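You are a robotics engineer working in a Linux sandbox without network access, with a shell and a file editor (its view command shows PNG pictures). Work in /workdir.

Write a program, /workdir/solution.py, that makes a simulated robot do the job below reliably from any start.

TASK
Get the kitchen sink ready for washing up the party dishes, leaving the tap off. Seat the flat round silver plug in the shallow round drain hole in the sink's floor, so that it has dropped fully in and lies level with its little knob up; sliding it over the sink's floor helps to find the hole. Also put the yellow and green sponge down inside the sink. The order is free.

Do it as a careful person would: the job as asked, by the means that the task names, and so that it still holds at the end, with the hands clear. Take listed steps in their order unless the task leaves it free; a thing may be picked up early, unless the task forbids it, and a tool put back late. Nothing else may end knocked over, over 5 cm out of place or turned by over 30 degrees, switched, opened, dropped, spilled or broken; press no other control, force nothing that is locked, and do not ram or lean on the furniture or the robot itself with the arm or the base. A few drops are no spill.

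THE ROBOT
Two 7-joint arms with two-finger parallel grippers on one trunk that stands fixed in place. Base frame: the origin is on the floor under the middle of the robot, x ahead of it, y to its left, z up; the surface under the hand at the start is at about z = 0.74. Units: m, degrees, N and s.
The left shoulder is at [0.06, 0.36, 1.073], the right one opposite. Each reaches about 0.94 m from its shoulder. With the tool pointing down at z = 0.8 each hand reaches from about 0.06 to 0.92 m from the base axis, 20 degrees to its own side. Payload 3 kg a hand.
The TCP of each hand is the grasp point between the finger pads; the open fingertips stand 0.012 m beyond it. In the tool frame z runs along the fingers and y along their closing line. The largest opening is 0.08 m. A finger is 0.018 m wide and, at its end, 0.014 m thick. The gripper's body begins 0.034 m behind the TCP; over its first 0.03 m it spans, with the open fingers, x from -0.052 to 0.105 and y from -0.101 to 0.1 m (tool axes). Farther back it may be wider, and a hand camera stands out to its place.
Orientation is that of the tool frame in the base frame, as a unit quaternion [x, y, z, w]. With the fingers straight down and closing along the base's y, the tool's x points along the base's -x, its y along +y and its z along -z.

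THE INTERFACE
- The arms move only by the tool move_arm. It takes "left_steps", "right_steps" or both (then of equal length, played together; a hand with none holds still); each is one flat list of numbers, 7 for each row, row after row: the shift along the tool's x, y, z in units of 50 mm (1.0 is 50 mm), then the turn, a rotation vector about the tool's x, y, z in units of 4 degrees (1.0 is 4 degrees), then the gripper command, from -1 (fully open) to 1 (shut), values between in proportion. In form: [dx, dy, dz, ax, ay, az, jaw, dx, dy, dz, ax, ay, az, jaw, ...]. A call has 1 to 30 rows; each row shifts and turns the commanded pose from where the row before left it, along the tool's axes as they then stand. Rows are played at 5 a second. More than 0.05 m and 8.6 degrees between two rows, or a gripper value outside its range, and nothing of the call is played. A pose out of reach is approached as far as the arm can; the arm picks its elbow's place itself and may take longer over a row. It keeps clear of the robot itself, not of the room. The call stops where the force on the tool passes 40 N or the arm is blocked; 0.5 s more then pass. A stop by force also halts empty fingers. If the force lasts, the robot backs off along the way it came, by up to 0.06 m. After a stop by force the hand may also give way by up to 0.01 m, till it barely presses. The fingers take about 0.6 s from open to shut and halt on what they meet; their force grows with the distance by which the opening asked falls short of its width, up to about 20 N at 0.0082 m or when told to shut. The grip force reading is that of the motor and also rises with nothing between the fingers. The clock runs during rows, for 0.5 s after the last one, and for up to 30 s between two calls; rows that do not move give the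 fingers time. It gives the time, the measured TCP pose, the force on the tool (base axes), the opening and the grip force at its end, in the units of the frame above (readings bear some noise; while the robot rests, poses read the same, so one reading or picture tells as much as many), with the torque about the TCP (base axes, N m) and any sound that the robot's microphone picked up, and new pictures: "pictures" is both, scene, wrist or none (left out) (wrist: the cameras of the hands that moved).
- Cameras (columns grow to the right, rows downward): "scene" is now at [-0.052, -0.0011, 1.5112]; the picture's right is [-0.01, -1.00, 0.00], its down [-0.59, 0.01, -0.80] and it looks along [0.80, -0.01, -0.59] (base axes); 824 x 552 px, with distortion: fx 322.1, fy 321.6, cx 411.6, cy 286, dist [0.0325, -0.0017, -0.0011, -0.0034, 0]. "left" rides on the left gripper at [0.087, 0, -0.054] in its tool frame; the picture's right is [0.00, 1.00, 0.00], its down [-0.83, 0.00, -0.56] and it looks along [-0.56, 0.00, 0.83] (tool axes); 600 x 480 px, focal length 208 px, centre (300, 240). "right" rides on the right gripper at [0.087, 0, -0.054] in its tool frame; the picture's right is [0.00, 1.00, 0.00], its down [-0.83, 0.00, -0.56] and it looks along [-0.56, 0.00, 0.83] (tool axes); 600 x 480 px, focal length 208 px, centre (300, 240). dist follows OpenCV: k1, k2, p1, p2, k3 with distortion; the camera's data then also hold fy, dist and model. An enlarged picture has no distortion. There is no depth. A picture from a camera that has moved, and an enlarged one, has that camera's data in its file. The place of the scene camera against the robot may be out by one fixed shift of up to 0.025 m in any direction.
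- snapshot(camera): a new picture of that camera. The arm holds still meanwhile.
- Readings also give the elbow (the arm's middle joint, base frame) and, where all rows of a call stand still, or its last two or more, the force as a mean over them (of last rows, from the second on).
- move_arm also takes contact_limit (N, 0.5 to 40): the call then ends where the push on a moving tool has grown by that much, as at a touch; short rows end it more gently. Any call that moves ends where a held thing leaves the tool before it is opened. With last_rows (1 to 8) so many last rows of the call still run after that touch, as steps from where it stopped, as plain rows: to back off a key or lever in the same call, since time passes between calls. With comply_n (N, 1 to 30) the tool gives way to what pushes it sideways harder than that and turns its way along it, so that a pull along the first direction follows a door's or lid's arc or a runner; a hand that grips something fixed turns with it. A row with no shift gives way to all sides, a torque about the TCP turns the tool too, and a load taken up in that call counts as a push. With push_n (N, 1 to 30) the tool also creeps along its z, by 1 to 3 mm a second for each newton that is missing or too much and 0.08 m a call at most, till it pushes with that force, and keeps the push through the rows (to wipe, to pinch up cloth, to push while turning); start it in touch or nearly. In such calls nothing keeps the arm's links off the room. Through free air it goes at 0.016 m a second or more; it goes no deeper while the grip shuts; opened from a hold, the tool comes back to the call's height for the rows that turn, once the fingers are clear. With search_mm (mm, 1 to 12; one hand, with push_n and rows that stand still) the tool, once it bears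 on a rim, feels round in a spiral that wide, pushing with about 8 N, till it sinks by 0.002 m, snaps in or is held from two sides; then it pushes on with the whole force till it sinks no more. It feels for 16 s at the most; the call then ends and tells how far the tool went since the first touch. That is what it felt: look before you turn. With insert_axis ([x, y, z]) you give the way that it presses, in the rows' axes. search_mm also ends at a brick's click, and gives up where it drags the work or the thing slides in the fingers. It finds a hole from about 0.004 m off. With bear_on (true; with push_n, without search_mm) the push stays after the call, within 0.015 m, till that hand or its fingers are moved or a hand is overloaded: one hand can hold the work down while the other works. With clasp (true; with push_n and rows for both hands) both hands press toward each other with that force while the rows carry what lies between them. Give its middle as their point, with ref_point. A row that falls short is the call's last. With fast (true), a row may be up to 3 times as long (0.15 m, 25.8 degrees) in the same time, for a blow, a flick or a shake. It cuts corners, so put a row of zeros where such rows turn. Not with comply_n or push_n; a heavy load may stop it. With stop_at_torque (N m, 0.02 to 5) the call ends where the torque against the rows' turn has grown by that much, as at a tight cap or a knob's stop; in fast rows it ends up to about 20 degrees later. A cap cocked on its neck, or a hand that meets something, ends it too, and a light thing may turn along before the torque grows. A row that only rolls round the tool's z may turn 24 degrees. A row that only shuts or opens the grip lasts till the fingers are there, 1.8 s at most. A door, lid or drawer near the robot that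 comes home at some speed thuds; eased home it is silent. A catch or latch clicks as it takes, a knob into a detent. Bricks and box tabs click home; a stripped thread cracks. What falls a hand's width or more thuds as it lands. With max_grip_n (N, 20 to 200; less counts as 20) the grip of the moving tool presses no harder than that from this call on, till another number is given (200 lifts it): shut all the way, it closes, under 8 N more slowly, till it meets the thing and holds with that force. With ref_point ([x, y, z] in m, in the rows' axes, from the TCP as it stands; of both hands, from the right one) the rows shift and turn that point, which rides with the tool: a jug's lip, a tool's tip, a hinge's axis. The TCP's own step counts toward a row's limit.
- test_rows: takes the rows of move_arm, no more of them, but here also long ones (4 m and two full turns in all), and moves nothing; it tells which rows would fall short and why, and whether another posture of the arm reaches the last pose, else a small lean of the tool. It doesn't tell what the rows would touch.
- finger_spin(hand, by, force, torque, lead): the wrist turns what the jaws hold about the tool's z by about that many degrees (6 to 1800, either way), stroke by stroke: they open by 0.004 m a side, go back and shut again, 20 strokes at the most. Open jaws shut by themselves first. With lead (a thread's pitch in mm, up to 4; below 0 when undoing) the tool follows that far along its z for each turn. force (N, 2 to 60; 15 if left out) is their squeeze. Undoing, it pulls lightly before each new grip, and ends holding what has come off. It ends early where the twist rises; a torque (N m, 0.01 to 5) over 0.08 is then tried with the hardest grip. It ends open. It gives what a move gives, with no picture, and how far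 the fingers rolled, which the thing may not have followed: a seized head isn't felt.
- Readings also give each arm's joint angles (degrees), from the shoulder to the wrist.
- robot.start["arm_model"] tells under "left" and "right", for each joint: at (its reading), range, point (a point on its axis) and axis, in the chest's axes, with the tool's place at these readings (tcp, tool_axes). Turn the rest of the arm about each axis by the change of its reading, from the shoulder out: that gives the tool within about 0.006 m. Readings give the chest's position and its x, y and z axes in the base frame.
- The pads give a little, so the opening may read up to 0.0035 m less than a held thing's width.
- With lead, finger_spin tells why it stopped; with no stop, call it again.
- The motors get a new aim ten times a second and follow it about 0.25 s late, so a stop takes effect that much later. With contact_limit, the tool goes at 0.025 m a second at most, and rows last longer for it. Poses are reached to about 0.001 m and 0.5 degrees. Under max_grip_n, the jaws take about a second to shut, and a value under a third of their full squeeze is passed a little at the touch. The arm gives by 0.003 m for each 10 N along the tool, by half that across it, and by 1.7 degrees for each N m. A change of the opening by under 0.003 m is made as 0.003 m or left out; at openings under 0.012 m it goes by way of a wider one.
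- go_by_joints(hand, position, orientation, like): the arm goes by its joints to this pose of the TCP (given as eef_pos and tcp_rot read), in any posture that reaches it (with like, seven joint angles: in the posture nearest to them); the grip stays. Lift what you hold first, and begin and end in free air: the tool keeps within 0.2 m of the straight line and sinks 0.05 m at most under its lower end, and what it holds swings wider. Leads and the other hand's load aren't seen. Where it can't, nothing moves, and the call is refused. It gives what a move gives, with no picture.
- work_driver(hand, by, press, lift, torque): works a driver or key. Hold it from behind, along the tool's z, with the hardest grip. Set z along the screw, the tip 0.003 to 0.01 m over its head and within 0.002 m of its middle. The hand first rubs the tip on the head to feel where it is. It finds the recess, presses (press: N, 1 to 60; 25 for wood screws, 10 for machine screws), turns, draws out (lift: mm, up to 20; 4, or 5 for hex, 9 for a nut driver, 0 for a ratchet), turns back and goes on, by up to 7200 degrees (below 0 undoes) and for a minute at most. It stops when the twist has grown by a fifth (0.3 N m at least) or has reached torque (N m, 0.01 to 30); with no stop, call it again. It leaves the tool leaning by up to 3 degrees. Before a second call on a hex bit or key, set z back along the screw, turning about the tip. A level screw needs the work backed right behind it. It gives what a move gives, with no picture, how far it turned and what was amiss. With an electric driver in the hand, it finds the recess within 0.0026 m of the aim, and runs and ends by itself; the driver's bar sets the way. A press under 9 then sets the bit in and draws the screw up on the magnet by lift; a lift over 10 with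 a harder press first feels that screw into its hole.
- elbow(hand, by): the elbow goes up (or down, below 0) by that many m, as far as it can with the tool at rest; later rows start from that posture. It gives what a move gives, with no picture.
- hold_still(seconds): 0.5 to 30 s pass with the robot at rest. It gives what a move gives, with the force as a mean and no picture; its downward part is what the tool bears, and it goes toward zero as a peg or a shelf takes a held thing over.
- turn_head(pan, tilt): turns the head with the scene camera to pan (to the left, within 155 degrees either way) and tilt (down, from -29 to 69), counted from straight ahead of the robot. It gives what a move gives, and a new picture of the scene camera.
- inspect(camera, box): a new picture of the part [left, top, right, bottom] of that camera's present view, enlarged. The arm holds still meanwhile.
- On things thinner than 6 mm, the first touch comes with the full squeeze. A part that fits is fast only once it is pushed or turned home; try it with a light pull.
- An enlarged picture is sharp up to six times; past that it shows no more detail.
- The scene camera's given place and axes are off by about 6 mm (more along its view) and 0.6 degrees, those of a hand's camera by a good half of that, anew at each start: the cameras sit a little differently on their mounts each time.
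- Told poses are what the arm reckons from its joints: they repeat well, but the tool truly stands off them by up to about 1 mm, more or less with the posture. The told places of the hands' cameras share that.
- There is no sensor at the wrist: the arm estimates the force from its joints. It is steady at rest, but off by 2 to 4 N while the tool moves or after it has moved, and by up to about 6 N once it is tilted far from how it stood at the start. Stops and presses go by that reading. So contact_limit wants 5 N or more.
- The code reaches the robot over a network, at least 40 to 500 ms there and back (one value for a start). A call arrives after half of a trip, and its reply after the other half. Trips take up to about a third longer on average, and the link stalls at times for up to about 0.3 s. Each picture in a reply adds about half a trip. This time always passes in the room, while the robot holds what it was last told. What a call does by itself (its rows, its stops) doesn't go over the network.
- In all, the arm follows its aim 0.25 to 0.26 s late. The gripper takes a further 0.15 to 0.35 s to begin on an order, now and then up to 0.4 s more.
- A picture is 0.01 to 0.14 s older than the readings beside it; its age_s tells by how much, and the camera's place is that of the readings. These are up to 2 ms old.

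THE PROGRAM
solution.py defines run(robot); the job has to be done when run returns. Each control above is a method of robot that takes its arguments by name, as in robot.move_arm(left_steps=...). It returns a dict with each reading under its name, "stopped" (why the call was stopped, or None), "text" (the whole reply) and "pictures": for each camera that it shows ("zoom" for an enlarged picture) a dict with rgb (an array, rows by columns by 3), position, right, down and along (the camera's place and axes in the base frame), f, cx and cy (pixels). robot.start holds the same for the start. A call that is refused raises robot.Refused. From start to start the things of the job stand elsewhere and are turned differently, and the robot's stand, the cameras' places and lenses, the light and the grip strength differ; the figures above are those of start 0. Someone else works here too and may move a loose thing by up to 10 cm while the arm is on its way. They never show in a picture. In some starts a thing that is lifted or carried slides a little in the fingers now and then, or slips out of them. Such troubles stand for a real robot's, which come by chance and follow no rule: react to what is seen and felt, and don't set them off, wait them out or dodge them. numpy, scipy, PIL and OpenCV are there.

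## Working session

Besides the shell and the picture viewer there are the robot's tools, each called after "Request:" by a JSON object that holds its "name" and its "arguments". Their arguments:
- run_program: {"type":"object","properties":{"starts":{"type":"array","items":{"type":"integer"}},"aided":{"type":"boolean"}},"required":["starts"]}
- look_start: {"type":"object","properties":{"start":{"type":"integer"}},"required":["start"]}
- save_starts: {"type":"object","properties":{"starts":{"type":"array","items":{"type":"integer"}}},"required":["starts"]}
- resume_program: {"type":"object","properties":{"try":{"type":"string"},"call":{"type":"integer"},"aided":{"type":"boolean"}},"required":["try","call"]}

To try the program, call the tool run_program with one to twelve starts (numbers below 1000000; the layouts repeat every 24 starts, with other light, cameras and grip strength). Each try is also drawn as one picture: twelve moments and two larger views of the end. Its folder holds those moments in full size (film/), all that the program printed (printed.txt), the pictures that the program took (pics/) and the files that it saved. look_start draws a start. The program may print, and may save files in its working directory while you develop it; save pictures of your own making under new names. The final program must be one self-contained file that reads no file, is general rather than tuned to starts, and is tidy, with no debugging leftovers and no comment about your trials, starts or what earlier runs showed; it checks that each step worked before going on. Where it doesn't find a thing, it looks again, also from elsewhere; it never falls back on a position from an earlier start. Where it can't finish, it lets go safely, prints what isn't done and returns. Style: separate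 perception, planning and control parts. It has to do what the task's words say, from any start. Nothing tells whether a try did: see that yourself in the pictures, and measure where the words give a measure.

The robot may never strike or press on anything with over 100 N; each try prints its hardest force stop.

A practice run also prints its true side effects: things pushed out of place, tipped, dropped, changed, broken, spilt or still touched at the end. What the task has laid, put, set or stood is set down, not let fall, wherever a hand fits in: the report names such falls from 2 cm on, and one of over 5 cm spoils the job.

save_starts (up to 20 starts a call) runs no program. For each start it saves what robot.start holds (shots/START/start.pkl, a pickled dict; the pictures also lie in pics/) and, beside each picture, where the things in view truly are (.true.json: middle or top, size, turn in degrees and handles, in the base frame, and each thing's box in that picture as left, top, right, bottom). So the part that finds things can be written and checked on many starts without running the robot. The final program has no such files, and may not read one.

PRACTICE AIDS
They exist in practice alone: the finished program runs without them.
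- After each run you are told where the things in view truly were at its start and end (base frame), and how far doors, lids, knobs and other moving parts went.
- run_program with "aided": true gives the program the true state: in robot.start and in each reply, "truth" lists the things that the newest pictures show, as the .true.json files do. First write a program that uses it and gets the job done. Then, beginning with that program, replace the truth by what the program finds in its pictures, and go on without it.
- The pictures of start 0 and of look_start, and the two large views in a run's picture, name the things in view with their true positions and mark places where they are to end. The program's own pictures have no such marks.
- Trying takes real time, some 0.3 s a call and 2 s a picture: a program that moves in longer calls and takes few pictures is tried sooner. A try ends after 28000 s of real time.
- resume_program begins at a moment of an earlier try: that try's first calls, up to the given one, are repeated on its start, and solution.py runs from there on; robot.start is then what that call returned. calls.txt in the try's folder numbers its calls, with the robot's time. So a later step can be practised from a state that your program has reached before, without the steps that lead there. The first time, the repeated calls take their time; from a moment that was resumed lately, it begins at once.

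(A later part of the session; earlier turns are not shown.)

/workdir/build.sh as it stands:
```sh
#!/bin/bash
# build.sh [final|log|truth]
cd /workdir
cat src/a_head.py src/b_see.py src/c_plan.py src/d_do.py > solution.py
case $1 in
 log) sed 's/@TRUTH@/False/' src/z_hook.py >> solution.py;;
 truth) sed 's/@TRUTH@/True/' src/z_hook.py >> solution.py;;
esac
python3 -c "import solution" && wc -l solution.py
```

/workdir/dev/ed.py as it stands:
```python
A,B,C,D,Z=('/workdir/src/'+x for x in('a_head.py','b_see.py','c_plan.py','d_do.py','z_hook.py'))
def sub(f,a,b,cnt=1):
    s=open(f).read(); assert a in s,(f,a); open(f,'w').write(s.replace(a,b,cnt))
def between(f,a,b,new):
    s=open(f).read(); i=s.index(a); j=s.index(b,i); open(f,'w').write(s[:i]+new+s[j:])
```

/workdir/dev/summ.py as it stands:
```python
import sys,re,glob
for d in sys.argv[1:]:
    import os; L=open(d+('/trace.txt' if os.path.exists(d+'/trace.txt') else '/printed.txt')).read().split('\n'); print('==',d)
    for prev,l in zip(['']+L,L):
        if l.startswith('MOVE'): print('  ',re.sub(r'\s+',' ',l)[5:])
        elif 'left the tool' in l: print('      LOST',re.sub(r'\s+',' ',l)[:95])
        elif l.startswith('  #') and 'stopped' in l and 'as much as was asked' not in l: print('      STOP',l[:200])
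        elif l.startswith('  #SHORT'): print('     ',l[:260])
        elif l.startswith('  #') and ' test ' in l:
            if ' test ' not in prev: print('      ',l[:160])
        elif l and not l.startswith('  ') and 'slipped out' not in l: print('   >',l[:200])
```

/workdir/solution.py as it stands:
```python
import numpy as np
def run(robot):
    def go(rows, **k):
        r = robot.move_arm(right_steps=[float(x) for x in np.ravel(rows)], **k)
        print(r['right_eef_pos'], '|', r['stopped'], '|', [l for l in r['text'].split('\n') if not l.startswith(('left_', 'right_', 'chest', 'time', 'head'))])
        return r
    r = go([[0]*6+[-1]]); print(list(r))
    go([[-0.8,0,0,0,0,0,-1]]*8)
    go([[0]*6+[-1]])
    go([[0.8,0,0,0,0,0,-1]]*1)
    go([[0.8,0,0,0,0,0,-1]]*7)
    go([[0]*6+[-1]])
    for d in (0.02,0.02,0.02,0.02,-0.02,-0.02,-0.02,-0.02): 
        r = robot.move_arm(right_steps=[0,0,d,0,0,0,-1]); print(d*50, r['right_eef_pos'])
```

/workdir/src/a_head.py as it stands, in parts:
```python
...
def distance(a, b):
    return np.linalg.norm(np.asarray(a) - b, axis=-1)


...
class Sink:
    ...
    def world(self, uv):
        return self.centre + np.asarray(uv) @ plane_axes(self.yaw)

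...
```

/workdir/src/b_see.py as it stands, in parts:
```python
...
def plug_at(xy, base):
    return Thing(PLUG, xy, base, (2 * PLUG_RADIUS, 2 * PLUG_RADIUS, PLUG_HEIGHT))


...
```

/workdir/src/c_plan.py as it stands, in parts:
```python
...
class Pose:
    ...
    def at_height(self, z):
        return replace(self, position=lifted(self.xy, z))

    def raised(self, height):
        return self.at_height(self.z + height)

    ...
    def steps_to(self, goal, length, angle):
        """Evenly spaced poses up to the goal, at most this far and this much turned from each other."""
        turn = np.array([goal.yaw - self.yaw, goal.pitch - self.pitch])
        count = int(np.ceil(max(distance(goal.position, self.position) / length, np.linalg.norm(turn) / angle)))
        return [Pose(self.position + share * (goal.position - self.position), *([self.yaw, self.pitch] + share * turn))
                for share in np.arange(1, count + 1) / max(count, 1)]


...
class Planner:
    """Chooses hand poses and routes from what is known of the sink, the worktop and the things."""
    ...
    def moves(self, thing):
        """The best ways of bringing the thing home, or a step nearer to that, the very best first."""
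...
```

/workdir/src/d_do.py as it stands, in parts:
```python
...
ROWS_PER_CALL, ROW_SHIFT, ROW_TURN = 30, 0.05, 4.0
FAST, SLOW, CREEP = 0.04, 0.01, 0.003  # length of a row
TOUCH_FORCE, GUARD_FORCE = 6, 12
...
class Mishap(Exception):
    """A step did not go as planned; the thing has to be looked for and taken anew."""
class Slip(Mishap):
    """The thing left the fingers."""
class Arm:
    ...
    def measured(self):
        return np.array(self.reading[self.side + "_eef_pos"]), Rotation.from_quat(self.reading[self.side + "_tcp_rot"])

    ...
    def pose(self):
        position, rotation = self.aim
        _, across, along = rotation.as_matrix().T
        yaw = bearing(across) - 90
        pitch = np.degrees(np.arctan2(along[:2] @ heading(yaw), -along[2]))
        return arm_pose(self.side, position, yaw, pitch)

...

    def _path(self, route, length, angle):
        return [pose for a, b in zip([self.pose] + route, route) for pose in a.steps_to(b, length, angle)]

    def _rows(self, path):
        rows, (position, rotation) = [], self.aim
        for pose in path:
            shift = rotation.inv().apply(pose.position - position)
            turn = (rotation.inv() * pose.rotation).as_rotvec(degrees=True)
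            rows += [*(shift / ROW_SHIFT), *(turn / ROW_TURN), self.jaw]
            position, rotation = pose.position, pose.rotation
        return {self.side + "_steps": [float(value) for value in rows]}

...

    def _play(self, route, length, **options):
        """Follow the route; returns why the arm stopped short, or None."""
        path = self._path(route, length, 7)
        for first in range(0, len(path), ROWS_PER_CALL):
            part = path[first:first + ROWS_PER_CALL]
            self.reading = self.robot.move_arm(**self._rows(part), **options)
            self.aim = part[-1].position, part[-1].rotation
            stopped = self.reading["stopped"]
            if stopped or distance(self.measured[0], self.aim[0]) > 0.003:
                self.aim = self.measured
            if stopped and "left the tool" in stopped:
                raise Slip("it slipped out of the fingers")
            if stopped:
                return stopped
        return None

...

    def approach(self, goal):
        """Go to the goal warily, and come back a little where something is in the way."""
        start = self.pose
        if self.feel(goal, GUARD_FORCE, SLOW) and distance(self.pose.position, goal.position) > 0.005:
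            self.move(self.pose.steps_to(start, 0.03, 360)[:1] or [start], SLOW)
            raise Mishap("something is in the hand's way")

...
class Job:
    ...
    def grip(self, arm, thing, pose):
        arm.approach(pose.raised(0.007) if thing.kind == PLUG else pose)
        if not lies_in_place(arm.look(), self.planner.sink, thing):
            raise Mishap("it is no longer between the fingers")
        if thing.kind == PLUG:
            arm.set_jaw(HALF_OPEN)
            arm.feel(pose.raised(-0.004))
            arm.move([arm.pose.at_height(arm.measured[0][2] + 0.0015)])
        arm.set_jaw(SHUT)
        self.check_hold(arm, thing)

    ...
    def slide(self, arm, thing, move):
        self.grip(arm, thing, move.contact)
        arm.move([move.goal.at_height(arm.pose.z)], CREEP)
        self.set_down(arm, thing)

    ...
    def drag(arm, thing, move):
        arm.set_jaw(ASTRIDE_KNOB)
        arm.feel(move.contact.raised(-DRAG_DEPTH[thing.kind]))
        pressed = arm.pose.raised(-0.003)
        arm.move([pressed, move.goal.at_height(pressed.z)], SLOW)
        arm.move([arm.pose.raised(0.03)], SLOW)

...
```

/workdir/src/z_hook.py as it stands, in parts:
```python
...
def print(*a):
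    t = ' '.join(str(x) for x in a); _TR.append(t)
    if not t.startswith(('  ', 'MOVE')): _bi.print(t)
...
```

```bash
cd /workdir && python3 - <<'E'
import sys; sys.path.insert(0,'dev')
from ed import *
between(D,'    def _path(self','    def _rows','''    def _path(self, route, length, angle):
        """Short steps along the route, and one more at its end for the hand to settle."""
        return [pose for a, b in zip([self.pose] + route, route) for pose in a.steps_to(b, length, angle)] + route[-1:]

''')
between(D,'    def _play(self','    def approach','''    def play(self, route, length, touch=None):
        """Follow the route; tells whether a touch of this force ended it."""
        path = self._path(route, length, 7)
        for first in range(0, len(path), ROWS_PER_CALL):
            part = path[first:first + ROWS_PER_CALL]
            self.reading = self.robot.move_arm(**self._rows(part), **({"contact_limit": touch} if touch else {}))
            self.aim = part[-1].position, part[-1].rotation
            stopped = self.reading["stopped"]
            if stopped and "as much as was asked" in stopped:
                self.aim = self.measured[0], self.aim[1]
                return True
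            if stopped or "out of reach" in self.reading["text"]:
                self.aim = self.measured
            if stopped:
                raise Slip("it slipped out of the fingers") if "left the tool" in stopped else Mishap(stopped)
        return False

    def move(self, route, length=FAST):
        """Follow the route through free air and make sure that the hand got to its end."""
        for part in (route, route[-1:]):
            self.play(part, length)
            miss = distance(self.measured[0], route[-1].position)
            if miss < 0.0015:
                return
            self.aim = self.measured[0], self.aim[1]
        if miss > 0.01:
            raise Mishap("the arm fell short")

    def feel(self, goal, force=TOUCH_FORCE, length=CREEP):
        """Go toward the goal until something resists twice at the same place; tells whether it did."""
        last = None
        for _ in range(6):
            if not self.play([goal], length, force):
                return False
            if last is not None and distance(self.measured[0], last) < 0.002:
                break
            last = self.measured[0]
        return True

''')
sub(D,'''            arm.feel(pose.raised(-0.004))
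            arm.move([arm.pose.at_height(arm.measured[0][2] + 0.0015)])
''','''            arm.feel(pose.raised(-0.008))
            arm.move([arm.pose.raised(0.0015)])
''')
sub(D,'arm.move([move.goal.at_height(arm.pose.z)], CREEP)','arm.play([move.goal.at_height(arm.pose.z)], CREEP)')
sub(D,'arm.move([pressed, move.goal.at_height(pressed.z)], SLOW)','arm.play([pressed, move.goal.at_height(pressed.z)], SLOW)')
E
cat > dev/t12.py <<'E'
import sys; sys.path.insert(0,'/workdir/dev')
from logs import *
s=sol
for c,yaw in (((0.793,-0.34),0),((0.801,0.32),45)):
  pl=s.Planner(s.Sink(np.array(c),yaw)); print(c,'rows u from back to front; cols v from left to right')
  for u in np.arange(0.135,-0.136,-0.03):
    row=''
    for v in np.arange(0.18,-0.181,-0.03):
        t=s.plug_at(pl.sink.world([u,v]),s.FLOOR_Z); pl.things={'plug':t}
        ms=pl.moves(t)
        row+=' .' if not ms else ' F' if s.distance(ms[0].goal.xy,pl.sink.drain)<1e-6 else ' '+ms[0].way[0]
    print('%6.3f'%u,row,flush=True)
E
time python3 dev/t12.py; ./build.sh log
```

```text
(0.793, -0.34) rows u from back to front; cols v from left to right
 0.135  . . . d d d d d d d d . .
 0.105  . . c c c c c c c c c d .
 0.075  d c c c c c c c c c c c d
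 0.045  d F F F F F F F F F F F d
 0.015  d F F F F F F F F F F F d
-0.015  d F F F F F F F F F F F d
-0.045  d F F F F F F F F F F F d
-0.075  d c c c c c c c c c c c d
-0.105  d c c c c c c c c c c c .
-0.135  . . d d d d d d d d d d .
(0.801, 0.32) rows u from back to front; cols v from left to right
 0.135  . . d d d d d d . . . . .
 0.105  . d c F F F c c d . . . .
 0.075  d c F F F F F c c c . . .
 0.045  d c F F F F F F c c d . .
 0.015  d c F F F F F F F c c . .
-0.015  d c F F F F F F F c c d .
-0.045  d c F F F F F F F F c d .
-0.075  d c F F F F F F F F F d .
-0.105  d c c c c c c c c c c . .
-0.135  . d d d d d d d d d d . .
1284 solution.py
real	0m46.957s
user	0m46.972s
sys	0m0.068s
```

Request:
{"name": "run_program", "arguments": {"starts": [212,213,214,215,216,217,218,219,220,221,222,223], "aided": true}}

```text
start 212: the program ran to its end; ended at 194 s after 98 calls; force stops 0; side effects: none; picture: runs/021_start212/film.png
truly, at the start (base frame, m): plug middle [0.612, -0.006, 0.923], turned 57.0 degrees; kitchen sink plug hole top [0.823, -0.39, 0.74], turned -90.0 degrees; sponge middle [0.709, 0.13, 0.926]; sink bowl inside top [0.793, -0.39, 0.74], turned -90.0 degrees; induction plate heat dial middle [0.577, 0.36, 0.947], turned to 210.0 degrees (shut 210.0, open 0.0); saucepan lid middle [0.773, 0.44, 1.09], turned -150.0 degrees; saucepan middle [0.701, 0.398, 1.024], turned -150.0 degrees; induction plate middle [0.753, 0.44, 0.942], turned -90.0 degrees
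truly, at the end (base frame, m): plug middle [0.822, -0.392, 0.753], turned 54.0 degrees; kitchen sink plug hole top [0.823, -0.39, 0.74], turned -90.0 degrees; sponge middle [0.796, -0.52, 0.756]; sink bowl inside top [0.793, -0.39, 0.74], turned -90.0 degrees; induction plate heat dial middle [0.577, 0.36, 0.947], turned to 210.0 degrees (shut 210.0, open 0.0)
truly, parts that move: induction plate heat dial turns from 210 (shut) to 0 (open) degrees: 210 at the start, 210 to 210 on the way, 210 at the end; tap lever turns from 0 (shut) to 40 (open) degrees: 0 at the start, 0 to 0 on the way, 0 at the end; tap spout turns from 0 (shut) to 60 (open) degrees: 60 at the start, 60 to 60 on the way, 60 at the end; top left drawer slides from 0 (shut) to 475 (open) mm: 0 at the start, 0 to 0 on the way, 0 at the end; second left drawer slides from 0 (shut) to 475 (open) mm: 0 at the start, 0 to 0 on the way, 0 at the end; right sink cupboard door turns from 0 (shut) to 94 (open) degrees: 0 at the start, 0 to 0 on the way, 0 at the end
Trying the plug again: it is no longer between the fingers.
The plug is seated in the drain and the sponge lies in the sink.

start 213: the program ran to its end; ended at 185 s after 85 calls; force stops 0; side effects: none; picture: runs/021_start213/film.png
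truly, at the start (base frame, m): plug middle [0.622, 0.021, 0.923], turned 173.0 degrees; kitchen sink plug hole top [0.823, -0.39, 0.74], turned -90.0 degrees; sponge middle [0.83, 0.201, 0.926]; sink bowl inside top [0.793, -0.39, 0.74], turned -90.0 degrees; induction plate heat dial middle [0.577, 0.36, 0.947], turned to 210.0 degrees (shut 210.0, open 0.0); saucepan lid middle [0.773, 0.44, 1.09], turned -150.0 degrees; saucepan middle [0.701, 0.398, 1.024], turned -150.0 degrees; induction plate middle [0.753, 0.44, 0.942], turned -90.0 degrees; dish cloth middle [0.958, 0.11, 0.913], its own corners [[0.882, 0.187, 0.911], [0.881, 0.18, 0.913], [0.885, 0.181, 0.914], [0.889, 0.184, 0.916]], 27% lying open; top left drawer middle [0.725, 0.303, 0.778], slid to 0.0 (shut 0.0, open 0.475); induction plate cord middle [1.032, 0.295, 0.955]
truly, at the end (base frame, m): plug middle [0.823, -0.391, 0.753], turned 171.0 degrees; kitchen sink plug hole top [0.823, -0.39, 0.74], turned -90.0 degrees; sponge middle [0.794, -0.523, 0.756]; sink bowl inside top [0.793, -0.39, 0.74], turned -90.0 degrees; induction plate heat dial middle [0.577, 0.36, 0.947], turned to 210.0 degrees (shut 210.0, open 0.0)
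truly, parts that move: induction plate heat dial turns from 210 (shut) to 0 (open) degrees: 210 at the start, 210 to 210 on the way, 210 at the end; top left drawer slides from 0 (shut) to 475 (open) mm: 0 at the start, 0 to 0 on the way, 0 at the end; tap lever turns from 0 (shut) to 40 (open) degrees: 0 at the start, 0 to 0 on the way, 0 at the end; tap spout turns from 0 (shut) to 60 (open) degrees: 60 at the start, 60 to 60 on the way, 60 at the end; second left drawer slides from 0 (shut) to 475 (open) mm: 0 at the start, 0 to 0 on the way, 0 at the end; right sink cupboard door turns from 0 (shut) to 94 (open) degrees: 0 at the start, 0 to 0 on the way, 0 at the end
The plug is seated in the drain and the sponge lies in the sink.

start 214: the program ran to its end; ended at 279 s after 129 calls; force stops 0; side effects: none; picture: runs/021_start214/film.png
truly, at the start (base frame, m): plug middle [0.645, -0.021, 0.923], turned 89.0 degrees; kitchen sink plug hole top [0.823, -0.34, 0.74], turned -90.0 degrees; sponge middle [0.689, 0.239, 0.926]; sink bowl inside top [0.793, -0.34, 0.74], turned -90.0 degrees; induction plate heat dial middle [0.577, 0.41, 0.947], turned to 210.0 degrees (shut 210.0, open 0.0); saucepan middle [0.701, 0.448, 1.024], turned -150.0 degrees; saucepan lid middle [0.773, 0.49, 1.09], turned -150.0 degrees; dish cloth middle [0.958, 0.16, 0.913], its own corners [[0.882, 0.237, 0.911], [0.881, 0.23, 0.913], [0.885, 0.231, 0.914], [0.889, 0.234, 0.916]], 27% lying open; top left drawer middle [0.725, 0.353, 0.778], slid to 0.0 (shut 0.0, open 0.475); induction plate middle [0.753, 0.49, 0.942], turned -90.0 degrees
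truly, at the end (base frame, m): plug middle [0.824, -0.34, 0.753], turned 96.0 degrees; kitchen sink plug hole top [0.823, -0.34, 0.74], turned -90.0 degrees; sponge middle [0.796, -0.473, 0.756]; sink bowl inside top [0.793, -0.34, 0.74], turned -90.0 degrees; induction plate heat dial middle [0.577, 0.41, 0.947], turned to 210.0 degrees (shut 210.0, open 0.0)
truly, parts that move: induction plate heat dial turns from 210 (shut) to 0 (open) degrees: 210 at the start, 210 to 210 on the way, 210 at the end; top left drawer slides from 0 (shut) to 475 (open) mm: 0 at the start, 0 to 0 on the way, 0 at the end; tap lever turns from 0 (shut) to 40 (open) degrees: 0 at the start, 0 to 0 on the way, 0 at the end; tap spout turns from 0 (shut) to 60 (open) degrees: 60 at the start, 60 to 60 on the way, 60 at the end; second left drawer slides from 0 (shut) to 475 (open) mm: 0 at the start, 0 to 0 on the way, 0 at the end; right sink cupboard door turns from 0 (shut) to 94 (open) degrees: 0 at the start, 0 to 0 on the way, 0 at the end
Trying the plug again: it slipped out of the fingers.
Trying the plug again: it is no longer where it was seen.
Trying the plug again: it slipped out of the fingers.
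The plug is seated in the drain and the sponge lies in the sink.

start 215: the program ran to its end; ended at 199 s after 89 calls; force stops 0; side effects: none; picture: runs/021_start215/film.png
truly, at the start (base frame, m): plug middle [0.824, -0.034, 0.923], turned -115.0 degrees; kitchen sink plug hole top [0.823, -0.34, 0.74], turned -90.0 degrees; sponge middle [0.523, 0.042, 0.926]; sink bowl inside top [0.793, -0.34, 0.74], turned -90.0 degrees
truly, at the end (base frame, m): plug middle [0.824, -0.339, 0.753], turned -112.0 degrees; kitchen sink plug hole top [0.823, -0.34, 0.74], turned -90.0 degrees; sponge middle [0.798, -0.477, 0.756]; sink bowl inside top [0.793, -0.34, 0.74], turned -90.0 degrees; induction plate heat dial middle [0.577, 0.41, 0.947], turned to 210.0 degrees (shut 210.0, open 0.0)
truly, parts that move: induction plate heat dial turns from 210 (shut) to 0 (open) degrees: 210 at the start, 210 to 210 on the way, 210 at the end; tap lever turns from 0 (shut) to 40 (open) degrees: 0 at the start, 0 to 0 on the way, 0 at the end; tap spout turns from 0 (shut) to 60 (open) degrees: 60 at the start, 60 to 60 on the way, 60 at the end; top left drawer slides from 0 (shut) to 475 (open) mm: 0 at the start, 0 to 0 on the way, 0 at the end; right sink cupboard door turns from 0 (shut) to 94 (open) degrees: 0 at the start, 0 to 0 on the way, 0 at the end
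The plug is seated in the drain and the sponge lies in the sink.

start 216: the program ran to its end; ended at 222 s after 124 calls; force stops 0; side effects: none; picture: runs/021_start216/film.png
truly, at the start (base frame, m): plug middle [0.815, 0.141, 0.923], turned 96.0 degrees; kitchen sink plug hole top [0.823, -0.29, 0.74], turned -90.0 degrees; sponge middle [0.682, 0.1, 0.926]; sink bowl inside top [0.793, -0.29, 0.74], turned -90.0 degrees; induction plate heat dial middle [0.577, 0.46, 0.947], turned to 210.0 degrees (shut 210.0, open 0.0); tap spout middle [0.989, -0.357, 1.182], turned to 60.0 degrees (shut 0.0, open 60.0); saucepan middle [0.701, 0.498, 1.024], turned -150.0 degrees; saucepan lid middle [0.773, 0.54, 1.09], turned -150.0 degrees; induction plate middle [0.753, 0.54, 0.942], turned -90.0 degrees; tap lever middle [1.028, -0.35, 0.982], turned to 0.0 degrees (shut 0.0, open 40.0)
truly, at the end (base frame, m): plug middle [0.822, -0.289, 0.753], turned 96.0 degrees; kitchen sink plug hole top [0.823, -0.29, 0.74], turned -90.0 degrees; sponge middle [0.797, -0.418, 0.756]; sink bowl inside top [0.793, -0.29, 0.74], turned -90.0 degrees; induction plate heat dial middle [0.577, 0.46, 0.947], turned to 210.0 degrees (shut 210.0, open 0.0)
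truly, parts that move: induction plate heat dial turns from 210 (shut) to 0 (open) degrees: 210 at the start, 210 to 210 on the way, 210 at the end; tap spout turns from 0 (shut) to 60 (open) degrees: 60 at the start, 60 to 60 on the way, 60 at the end; tap lever turns from 0 (shut) to 40 (open) degrees: 0 at the start, 0 to 0 on the way, 0 at the end; top left drawer slides from 0 (shut) to 475 (open) mm: 0 at the start, 0 to 0 on the way, 0 at the end; second left drawer slides from 0 (shut) to 475 (open) mm: 0 at the start, 0 to 0 on the way, 0 at the end; right sink cupboard door turns from 0 (shut) to 94 (open) degrees: 0 at the start, 0 to 0 on the way, 0 at the end
Trying the plug again: it is no longer where it was seen.
The plug is seated in the drain and the sponge lies in the sink.

start 217: the program ran to its end; ended at 166 s after 81 calls; force stops 0; side effects: none; picture: runs/021_start217/film.png
truly, at the start (base frame, m): plug middle [0.597, 0.01, 0.923], turned -18.0 degrees; kitchen sink plug hole top [0.823, -0.39, 0.74], turned -90.0 degrees; sponge middle [0.693, 0.14, 0.926]; sink bowl inside top [0.793, -0.39, 0.74], turned -90.0 degrees; induction plate heat dial middle [0.577, 0.36, 0.947], turned to 210.0 degrees (shut 210.0, open 0.0)
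truly, at the end (base frame, m): plug middle [0.823, -0.389, 0.753], turned -23.0 degrees; kitchen sink plug hole top [0.823, -0.39, 0.74], turned -90.0 degrees; sponge middle [0.791, -0.522, 0.756]; sink bowl inside top [0.793, -0.39, 0.74], turned -90.0 degrees; induction plate heat dial middle [0.577, 0.36, 0.947], turned to 210.0 degrees (shut 210.0, open 0.0)
truly, parts that move: induction plate heat dial turns from 210 (shut) to 0 (open) degrees: 210 at the start, 210 to 210 on the way, 210 at the end; tap lever turns from 0 (shut) to 40 (open) degrees: 0 at the start, 0 to 0 on the way, 0 at the end; tap spout turns from 0 (shut) to 60 (open) degrees: 60 at the start, 60 to 60 on the way, 60 at the end; top left drawer slides from 0 (shut) to 475 (open) mm: 0 at the start, 0 to 0 on the way, 0 at the end; second left drawer slides from 0 (shut) to 475 (open) mm: 0 at the start, 0 to 0 on the way, 0 at the end; right sink cupboard door turns from 0 (shut) to 94 (open) degrees: 0 at the start, 0 to 0 on the way, 0 at the end
The plug is seated in the drain and the sponge lies in the sink.

start 218: the program ran to its end; ended at 190 s after 87 calls; force stops 0; side effects: none; picture: runs/021_start218/film.png
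truly, at the start (base frame, m): plug middle [0.522, -0.03, 0.923], turned -133.0 degrees; kitchen sink plug hole top [0.823, -0.34, 0.74], turned -90.0 degrees; sponge middle [0.581, 0.155, 0.926]; sink bowl inside top [0.793, -0.34, 0.74], turned -90.0 degrees; induction plate heat dial middle [0.577, 0.41, 0.947], turned to 210.0 degrees (shut 210.0, open 0.0); saucepan lid middle [0.773, 0.49, 1.09], turned -150.0 degrees; saucepan middle [0.701, 0.448, 1.024], turned -150.0 degrees; dish cloth middle [0.958, 0.16, 0.913], its own corners [[0.882, 0.237, 0.911], [0.881, 0.23, 0.913], [0.885, 0.231, 0.914], [0.889, 0.234, 0.916]], 27% lying open; induction plate middle [0.753, 0.49, 0.942], turned -90.0 degrees
truly, at the end (base frame, m): plug middle [0.823, -0.342, 0.753], turned -135.0 degrees; kitchen sink plug hole top [0.823, -0.34, 0.74], turned -90.0 degrees; sponge middle [0.798, -0.472, 0.756]; sink bowl inside top [0.793, -0.34, 0.74], turned -90.0 degrees; induction plate heat dial middle [0.577, 0.41, 0.947], turned to 210.0 degrees (shut 210.0, open 0.0)
truly, parts that move: induction plate heat dial turns from 210 (shut) to 0 (open) degrees: 210 at the start, 210 to 210 on the way, 210 at the end; tap lever turns from 0 (shut) to 40 (open) degrees: 0 at the start, 0 to 0 on the way, 0 at the end; tap spout turns from 0 (shut) to 60 (open) degrees: 60 at the start, 60 to 60 on the way, 60 at the end; top left drawer slides from 0 (shut) to 475 (open) mm: 0 at the start, 0 to 0 on the way, 0 at the end; second left drawer slides from 0 (shut) to 475 (open) mm: 0 at the start, 0 to 0 on the way, 0 at the end; right sink cupboard door turns from 0 (shut) to 94 (open) degrees: 0 at the start, 0 to 0 on the way, 0 at the end
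Trying the plug again: it slipped out of the fingers.
Trying the plug again: it is no longer where it was seen.
The plug is seated in the drain and the sponge lies in the sink.

start 219: the program ran to its end; ended at 156 s after 73 calls; force stops 0; side effects: none; picture: runs/021_start219/film.png
truly, at the start (base frame, m): plug middle [0.63, -0.008, 0.923], turned 180.0 degrees; kitchen sink plug hole top [0.823, -0.39, 0.74], turned -90.0 degrees; sponge middle [0.77, -0.077, 0.928]; sink bowl inside top [0.793, -0.39, 0.74], turned -90.0 degrees; induction plate heat dial middle [0.577, 0.36, 0.947], turned to 210.0 degrees (shut 210.0, open 0.0)
truly, at the end (base frame, m): plug middle [0.825, -0.39, 0.753], turned 173.0 degrees; kitchen sink plug hole top [0.823, -0.39, 0.74], turned -90.0 degrees; sponge middle [0.797, -0.526, 0.756]; sink bowl inside top [0.793, -0.39, 0.74], turned -90.0 degrees; induction plate heat dial middle [0.577, 0.36, 0.947], turned to 210.0 degrees (shut 210.0, open 0.0)
truly, parts that move: induction plate heat dial turns from 210 (shut) to 0 (open) degrees: 210 at the start, 210 to 210 on the way, 210 at the end; tap lever turns from 0 (shut) to 40 (open) degrees: 0 at the start, 0 to 0 on the way, 0 at the end; tap spout turns from 0 (shut) to 60 (open) degrees: 60 at the start, 60 to 60 on the way, 60 at the end; top left drawer slides from 0 (shut) to 475 (open) mm: 0 at the start, 0 to 0 on the way, 0 at the end; second left drawer slides from 0 (shut) to 475 (open) mm: 0 at the start, 0 to 0 on the way, 0 at the end; right sink cupboard door turns from 0 (shut) to 94 (open) degrees: 0 at the start, 0 to 0 on the way, 0 at the end
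Trying the plug again: it is no longer between the fingers.
The plug is seated in the drain and the sponge lies in the sink.

start 220: the program ran to its end; ended at 353 s after 145 calls; force stops 0; side effects: none; picture: runs/021_start220/film.png
truly, at the start (base frame, m): plug middle [0.822, 0.079, 0.923], turned 109.0 degrees; kitchen sink plug hole top [0.823, -0.29, 0.74], turned -90.0 degrees; sponge middle [0.767, 0.3, 0.926]; sink bowl inside top [0.793, -0.29, 0.74], turned -90.0 degrees; induction plate heat dial middle [0.577, 0.46, 0.947], turned to 210.0 degrees (shut 210.0, open 0.0); saucepan lid middle [0.773, 0.54, 1.09], turned -150.0 degrees; saucepan middle [0.701, 0.498, 1.024], turned -150.0 degrees; tap spout middle [0.989, -0.357, 1.182], turned to 60.0 degrees (shut 0.0, open 60.0); induction plate middle [0.753, 0.54, 0.942], turned -90.0 degrees
truly, at the end (base frame, m): plug middle [0.823, -0.289, 0.753], turned 101.0 degrees; kitchen sink plug hole top [0.823, -0.29, 0.74], turned -90.0 degrees; sponge middle [0.79, -0.421, 0.756]; sink bowl inside top [0.793, -0.29, 0.74], turned -90.0 degrees; induction plate heat dial middle [0.577, 0.46, 0.947], turned to 210.0 degrees (shut 210.0, open 0.0)
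truly, parts that move: induction plate heat dial turns from 210 (shut) to 0 (open) degrees: 210 at the start, 210 to 210 on the way, 210 at the end; tap spout turns from 0 (shut) to 60 (open) degrees: 60 at the start, 60 to 60 on the way, 60 at the end; tap lever turns from 0 (shut) to 40 (open) degrees: 0 at the start, 0 to 0 on the way, 0 at the end; top left drawer slides from 0 (shut) to 475 (open) mm: 0 at the start, 0 to 0 on the way, 0 at the end; second left drawer slides from 0 (shut) to 475 (open) mm: 0 at the start, 0 to 0 on the way, 0 at the end; right sink cupboard door turns from 0 (shut) to 94 (open) degrees: 0 at the start, 0 to 0 on the way, 0 at the end
Trying the plug again: it is no longer where it was seen.
Trying the plug again: it slipped out of the fingers.
Trying the plug again: it slipped out of the fingers.
The plug is seated in the drain and the sponge lies in the sink.

start 221: the program ran to its end; ended at 178 s after 83 calls; force stops 0; side effects: none; picture: runs/021_start221/film.png
truly, at the start (base frame, m): plug middle [0.659, 0.056, 0.923], turned 161.0 degrees; kitchen sink plug hole top [0.823, -0.34, 0.74], turned -90.0 degrees; sponge middle [0.692, 0.245, 0.926]; sink bowl inside top [0.793, -0.34, 0.74], turned -90.0 degrees; induction plate heat dial middle [0.577, 0.41, 0.947], turned to 210.0 degrees (shut 210.0, open 0.0); saucepan lid middle [0.773, 0.49, 1.09], turned -150.0 degrees; saucepan middle [0.701, 0.448, 1.024], turned -150.0 degrees
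truly, at the end (base frame, m): plug middle [0.823, -0.341, 0.753], turned 157.0 degrees; kitchen sink plug hole top [0.823, -0.34, 0.74], turned -90.0 degrees; sponge middle [0.797, -0.474, 0.756]; sink bowl inside top [0.793, -0.34, 0.74], turned -90.0 degrees; induction plate heat dial middle [0.577, 0.41, 0.947], turned to 210.0 degrees (shut 210.0, open 0.0)
truly, parts that move: induction plate heat dial turns from 210 (shut) to 0 (open) degrees: 210 at the start, 210 to 210 on the way, 210 at the end; tap lever turns from 0 (shut) to 40 (open) degrees: 0 at the start, 0 to 0 on the way, 0 at the end; tap spout turns from 0 (shut) to 60 (open) degrees: 60 at the start, 60 to 60 on the way, 60 at the end; top left drawer slides from 0 (shut) to 475 (open) mm: 0 at the start, 0 to 0 on the way, 0 at the end; second left drawer slides from 0 (shut) to 475 (open) mm: 0 at the start, 0 to 0 on the way, 0 at the end; right sink cupboard door turns from 0 (shut) to 94 (open) degrees: 0 at the start, 0 to 0 on the way, 0 at the end
The plug is seated in the drain and the sponge lies in the sink.

start 222: the program ran to its end; ended at 174 s after 88 calls; force stops 0; side effects: none; picture: runs/021_start222/film.png
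truly, at the start (base frame, m): plug middle [0.649, 0.158, 0.923], turned 163.0 degrees; kitchen sink plug hole top [0.823, -0.39, 0.74], turned -90.0 degrees; sponge middle [0.575, -0.008, 0.926]; sink bowl inside top [0.793, -0.39, 0.74], turned -90.0 degrees; induction plate heat dial middle [0.577, 0.36, 0.947], turned to 210.0 degrees (shut 210.0, open 0.0); saucepan lid middle [0.773, 0.44, 1.09], turned -150.0 degrees; saucepan middle [0.701, 0.398, 1.024], turned -150.0 degrees; induction plate middle [0.753, 0.44, 0.942], turned -90.0 degrees; dish cloth middle [0.958, 0.11, 0.913], its own corners [[0.882, 0.187, 0.911], [0.881, 0.18, 0.913], [0.885, 0.181, 0.914], [0.889, 0.184, 0.916]], 27% lying open; top left drawer middle [0.725, 0.303, 0.778], slid to 0.0 (shut 0.0, open 0.475); tap spout middle [0.989, -0.457, 1.182], turned to 60.0 degrees (shut 0.0, open 60.0); induction plate plug middle [1.086, 0.27, 1.11], turned -90.0 degrees
truly, at the end (base frame, m): plug middle [0.821, -0.39, 0.753], turned 161.0 degrees; kitchen sink plug hole top [0.823, -0.39, 0.74], turned -90.0 degrees; sponge middle [0.791, -0.52, 0.756]; sink bowl inside top [0.793, -0.39, 0.74], turned -90.0 degrees; induction plate heat dial middle [0.577, 0.36, 0.947], turned to 210.0 degrees (shut 210.0, open 0.0)
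truly, parts that move: induction plate heat dial turns from 210 (shut) to 0 (open) degrees: 210 at the start, 210 to 210 on the way, 210 at the end; top left drawer slides from 0 (shut) to 475 (open) mm: 0 at the start, 0 to 0 on the way, 0 at the end; tap spout turns from 0 (shut) to 60 (open) degrees: 60 at the start, 60 to 60 on the way, 60 at the end; tap lever turns from 0 (shut) to 40 (open) degrees: 0 at the start, 0 to 0 on the way, 0 at the end; second left drawer slides from 0 (shut) to 475 (open) mm: 0 at the start, 0 to 0 on the way, 0 at the end; right sink cupboard door turns from 0 (shut) to 94 (open) degrees: 0 at the start, 0 to 0 on the way, 0 at the end
Trying the plug again: it slipped out of the fingers.
Trying the plug again: it is no longer where it was seen.
The plug is seated in the drain and the sponge lies in the sink.

start 223: the program ran to its end; ended at 166 s after 80 calls; force stops 0; side effects: none; picture: runs/021_start223/film.png
truly, at the start (base frame, m): plug middle [0.458, 0.489, 0.923], turned -148.0 degrees; kitchen sink plug hole top [0.822, 0.341, 0.74], turned -45.0 degrees; sponge middle [0.3, 0.499, 0.926]; sink bowl inside top [0.801, 0.32, 0.74], turned -45.0 degrees; induction plate heat dial middle [0.118, 0.698, 0.947], turned to 210.0 degrees (shut 210.0, open 0.0)
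truly, at the end (base frame, m): plug middle [0.823, 0.342, 0.753], turned -149.0 degrees; kitchen sink plug hole top [0.822, 0.341, 0.74], turned -45.0 degrees; sponge middle [0.703, 0.375, 0.756]; sink bowl inside top [0.801, 0.32, 0.74], turned -45.0 degrees
truly, parts that move: induction plate heat dial turns from 210 (shut) to 0 (open) degrees: 210 at the start, 210 to 210 on the way, 210 at the end; tap lever turns from 0 (shut) to 40 (open) degrees: 0 at the start, 0 to 0 on the way, 0 at the end; tap spout turns from 0 (shut) to 60 (open) degrees: 60 at the start, 60 to 60 on the way, 60 at the end; top left drawer slides from 0 (shut) to 475 (open) mm: 0 at the start, 0 to 0 on the way, 0 at the end; second left drawer slides from 0 (shut) to 475 (open) mm: 0 at the start, 0 to 0 on the way, 0 at the end; left sink cupboard door turns from 0 (shut) to 94 (open) degrees: 0 at the start, 0 to 0 on the way, 0 at the end
The plug is seated in the drain and the sponge lies in the sink.
```

```bash
cd /workdir; python3 dev/summ.py runs/021_* | grep -B1 -A1 "LOST\|STOP\|SHORT\| test \| slide \| drag " | cut -c1-150; cp solution.py /tmp/sol_021.py; grep -h "rows 1 " runs/021_start219/trace.txt | wc -l; cut -c1-140 runs/021_start219/trace.txt | grep -v "see " | sed -n 8,48p
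```

```text
   plug right carry [ 0.645 -0.022 0.93 ] y30 p0 -> [ 0.823 -0.341 0.76 ] y31 p0 gaps 0.047 0.050
      LOST  #28 t60.4 r rows 4 -> [0.6441, -0.0232, 0.9545] w 0.0000 F [-2.4, 0.2, -0.8] E [0.28, -0.29, 1
   plug right carry [ 0.645 -0.022 0.93 ] y135 p0 -> [ 0.823 -0.341 0.76 ] y136 p0 gaps 0.047 0.050
--
   plug right carry [0.677 0.053 0.93 ] y-11 p0 -> [ 0.823 -0.341 0.76 ] y-14 p0 gaps 0.047 0.050
      LOST  #55 t120.3 r rows 17 -> [0.7308, -0.0945, 0.9546] w 0.0000 F [-1.5, 0.3, 0.1] E [0.31, -0.3, 1
   plug right carry [ 0.699 -0.009 0.93 ] y-16 p0 -> [ 0.823 -0.341 0.76 ] y-14 p0 gaps 0.047 0.050
--
   plug right carry [0.561 0.015 0.93 ] y-8 p0 -> [ 0.823 -0.289 0.76 ] y-14 p0 gaps 0.047 0.050
   plug right slide [ 0.821 -0.288 0.76 ] y1 p0 -> [ 0.823 -0.289 0.76 ] y1 p0 gaps 0.050 0.050
   sponge right carry [0.681 0.1 0.929] y-11 p0 -> [ 0.796 -0.42 0.759] y-74 p0 gaps 0.046 0.033
--
   plug right carry [ 0.523 -0.031 0.93 ] y-10 p0 -> [ 0.823 -0.341 0.76 ] y-14 p0 gaps 0.047 0.050
      LOST  #29 t61.6 r rows 4 -> [0.5235, -0.0313, 0.9553] w 0.0000 F [1.2, 1.3, 0.4] E [0.2, -0.31, 1.36
   plug right carry [ 0.523 -0.031 0.93 ] y-10 p0 -> [ 0.823 -0.341 0.76 ] y-14 p0 gaps 0.047 0.050
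--
   plug left carry [0.796 0.135 0.93 ] y-17 p0 -> [0.687 0.051 0.93 ] y-17 p0 gaps 0.047 0.047
      LOST  #39 t101.8 l rows 5 -> [0.6871, 0.0511, 0.9552] w 0.0000 F [-0.8, -1.1, -0.6] E [0.28, 0.27, 1
   plug right carry [0.69 0.058 0.93 ] y139 p0 -> [ 0.822 -0.29 0.76 ] y134 p0 gaps 0.047 0.050
      LOST  #60 t152.8 r rows 16 -> [0.7415, -0.0756, 0.9549] w 0.0000 F [-0.7, 0.4, -1.2] E [0.36, -0.37,
   plug right carry [0.717 0.003 0.93 ] y29 p0 -> [ 0.822 -0.289 0.76 ] y29 p0 gaps 0.047 0.050
--
   plug right carry [0.65 0.158 0.93 ] y41 p0 -> [ 0.823 -0.39 0.76 ] y44 p0 gaps 0.047 0.050
      LOST  #28 t54.7 r rows 21 -> [0.7115, -0.0359, 0.9556] w 0.0000 F [0.2, -0.5, 1.0] E [0.31, -0.28, 1
   plug right carry [0.681 0.058 0.93 ] y34 p0 -> [ 0.823 -0.39 0.76 ] y29 p0 gaps 0.047 0.050
5
MOVE plug right carry [ 0.63  -0.009  0.93 ] y137 p0 -> [ 0.823 -0.39   0.76 ] y136 p0 gaps 0.047 0.050
  #17 t36.7 r rows 16  -> [0.6298, -0.009, 1.2003] w 0.0801 F [0.8, -0.9, -0.3] E [0.26, -0.3, 1.33] 
  #18 t46.0 r rows 22 12 -> [0.6292, -0.0095, 0.991] w 0.0801 F [1.4, 0.1, 2.1] E [0.28, -0.32, 1.31] 
  #20 t47.9 r rows 4  -> [0.6307, -0.0092, 0.9651] w 0.0801 F [0.4, 0.3, -0.2] E [0.29, -0.32, 1.3] 
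  #21 t49.8 r rows 4 12 -> [0.6297, -0.009, 0.9376] w 0.0801 F [1.7, -0.6, 1.2] E [0.3, -0.31, 1.29] 
    in place plug False err [-15.3, -75.3] true [0.646, 0.066, 0.923] tilt 0 top None
  #23 t52.1 r rows 6  -> [0.6301, -0.0097, 0.9777] w 0.0801 F [0.9, 1.3, -1.8] E [0.28, -0.32, 1.3] 
Trying the plug again: it is no longer between the fingers.
  #24 t57.4 r rows 23  -> [0.5619, -0.0512, 1.2004] w 0.0801 F [2.1, -0.7, -1.4] E [0.16, -0.31, 1.38] 
MOVE plug right carry [0.647 0.064 0.93 ] y36 p0 -> [ 0.823 -0.39   0.76 ] y31 p0 gaps 0.047 0.050
  #28 t61.4 r rows 4  -> [0.6215, 0.0461, 1.2003] w 0.0801 F [0.4, -1.3, 0.3] E [0.26, -0.26, 1.31] 
  #29 t70.6 r rows 23 12 -> [0.6461, 0.0649, 0.9918] w 0.0801 F [1.8, 0.3, -0.9] E [0.3, -0.26, 1.27] 
  #31 t72.4 r rows 4  -> [0.6439, 0.0647, 0.9673] w 0.0801 F [1.4, 0.9, 0.5] E [0.3, -0.26, 1.27] 
  #32 t73.5 r rows 2  -> [0.6445, 0.0645, 0.9648] w 0.0801 F [1.4, 1.3, 0.1] E [0.3, -0.26, 1.26] 
  #33 t75.5 r rows 4 12 -> [0.6445, 0.0645, 0.9366] w 0.0801 F [2.2, 0.0, -0.5] E [0.31, -0.26, 1.25] 
    in place plug True err [-1.6, -1.5] true [0.646, 0.066, 0.923] tilt 0 top None
  #35 t77.5 r rows 1  -> [0.6445, 0.0645, 0.9368] w 0.0400 F [2.3, 0.0, -0.5] E [0.31, -0.26, 1.25] 
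  #36 t79.3 r rows 7 6 -> [0.6447, 0.0646, 0.929] w 0.0400 F [2.0, 0.5, 1.8] E [0.31, -0.26, 1.25] stopped in row 5 (right hand): the force 
  #37 t80.6 r rows 4 6 -> [0.6447, 0.0645, 0.929] w 0.0400 F [2.4, 0.0, 1.9] E [0.31, -0.26, 1.25] stopped in row 3 (right hand): the force 
  #38 t81.7 r rows 2  -> [0.6447, 0.0646, 0.9303] w 0.0400 F [2.1, 0.7, 0.9] E [0.31, -0.26, 1.25] 
  #39 t83.0 r rows 1  -> [0.6447, 0.0647, 0.9304] w 0.0194 F [2.0, 0.7, 1.0] E [0.31, -0.26, 1.25] 
  #40 t84.9 r rows 6  -> [0.6449, 0.0644, 0.9767] w 0.0194 F [2.0, 0.6, -1.0] E [0.3, -0.26, 1.27] 
  #41 t89.5 r rows 19  -> [0.8227, -0.3908, 0.784] w 0.0194 F [1.2, 0.0, -0.8] E [0.37, -0.42, 1.14] 
  #42 t92.3 r rows 12 6 -> [0.8227, -0.3907, 0.7603] w 0.0194 F [0.6, 1.0, 0.1] E [0.38, -0.41, 1.13] stopped in row 11 (right hand): the fo
  #43 t93.6 r rows 4 6 -> [0.8227, -0.3906, 0.7603] w 0.0194 F [0.4, 1.1, 0.2] E [0.38, -0.41, 1.13] stopped in row 3 (right hand): the forc
  #44 t94.9 r rows 3 12 -> [0.823, -0.3906, 0.7602] w 0.0194 F [-3.5, 1.0, 8.8] E [0.38, -0.41, 1.13] 
  #45 t97.6 r rows 1  -> [0.823, -0.3906, 0.7602] w 0.0799 F [0.7, 1.1, -0.3] E [0.38, -0.41, 1.13] 
  #46 t99.5 r rows 6  -> [0.8226, -0.3906, 0.7947] w 0.0799 F [1.0, -0.6, -2.0] E [0.37, -0.41, 1.15] 
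  #47 t103.0 r rows 14  -> [0.7629, -0.3908, 0.9998] w 0.0799 F [2.0, 0.1, 0.3] E [0.29, -0.41, 1.3] 
  #51 t108.1 r rows 15  -> [0.6921, -0.1085, 1.199] w 0.0799 F [1.0, -0.9, 0.3] E [0.27, -0.31, 1.32] 
MOVE sponge right carry [ 0.768 -0.079  0.929] y60 p0 -> [ 0.795 -0.521  0.759] y-74 p0 gaps 0.046 0.033
  #54 t111.0 r rows 7  -> [0.7086, -0.1032, 1.1993] w 0.0799 F [0.7, -1.2, -0.7] E [0.29, -0.31, 1.3] 
  #55 t120.9 r rows 24 12 -> [0.7695, -0.0799, 0.9878] w 0.0799 F [0.6, -0.3, 1.1] E [0.34, -0.3, 1.22] 
  #57 t122.7 r rows 4  -> [0.7689, -0.0833, 0.9626] w 0.0799 F [1.8, 0.7, 1.9] E [0.35, -0.3, 1.22] 
  #58 t124.0 r rows 2  -> [0.768, -0.0819, 0.9645] w 0.0799 F [1.9, 0.6, 0.7] E [0.35, -0.3, 1.22] 
  #59 t126.2 r rows 5 12 -> [0.7679, -0.0821, 0.9289] w 0.0799 F [0.2, 0.6, -0.1] E [0.35, -0.3, 1.21] 
    in place sponge True err [-1.9, -5.5] yaw 0 h 0.032 true [0.77, -0.077, 0.928] tilt None top 0.945
  #61 t129.3 r rows 1  -> [0.7678, -0.0826, 0.9287] w 0.0163 F [1.9, -0.9, -0.5] E [0.35, -0.31, 1.21] 
  #62 t130.8 r rows 4  -> [0.7681, -0.0833, 0.9506] w 0.0165 F [2.9, -2.3, -7.8] E [0.35, -0.3, 1.22] 
  #63 t131.9 r rows 2  -> [0.7687, -0.0826, 0.9532] w 0.0165 F [1.9, -1.8, -9.0] E [0.35, -0.3, 1.22] 
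  #64 t137.8 r rows 26  -> [0.7949, -0.5198, 0.7869] w 0.0163 F [0.5, 0.5, -0.8] E [0.36, -0.44, 1.17] 
```

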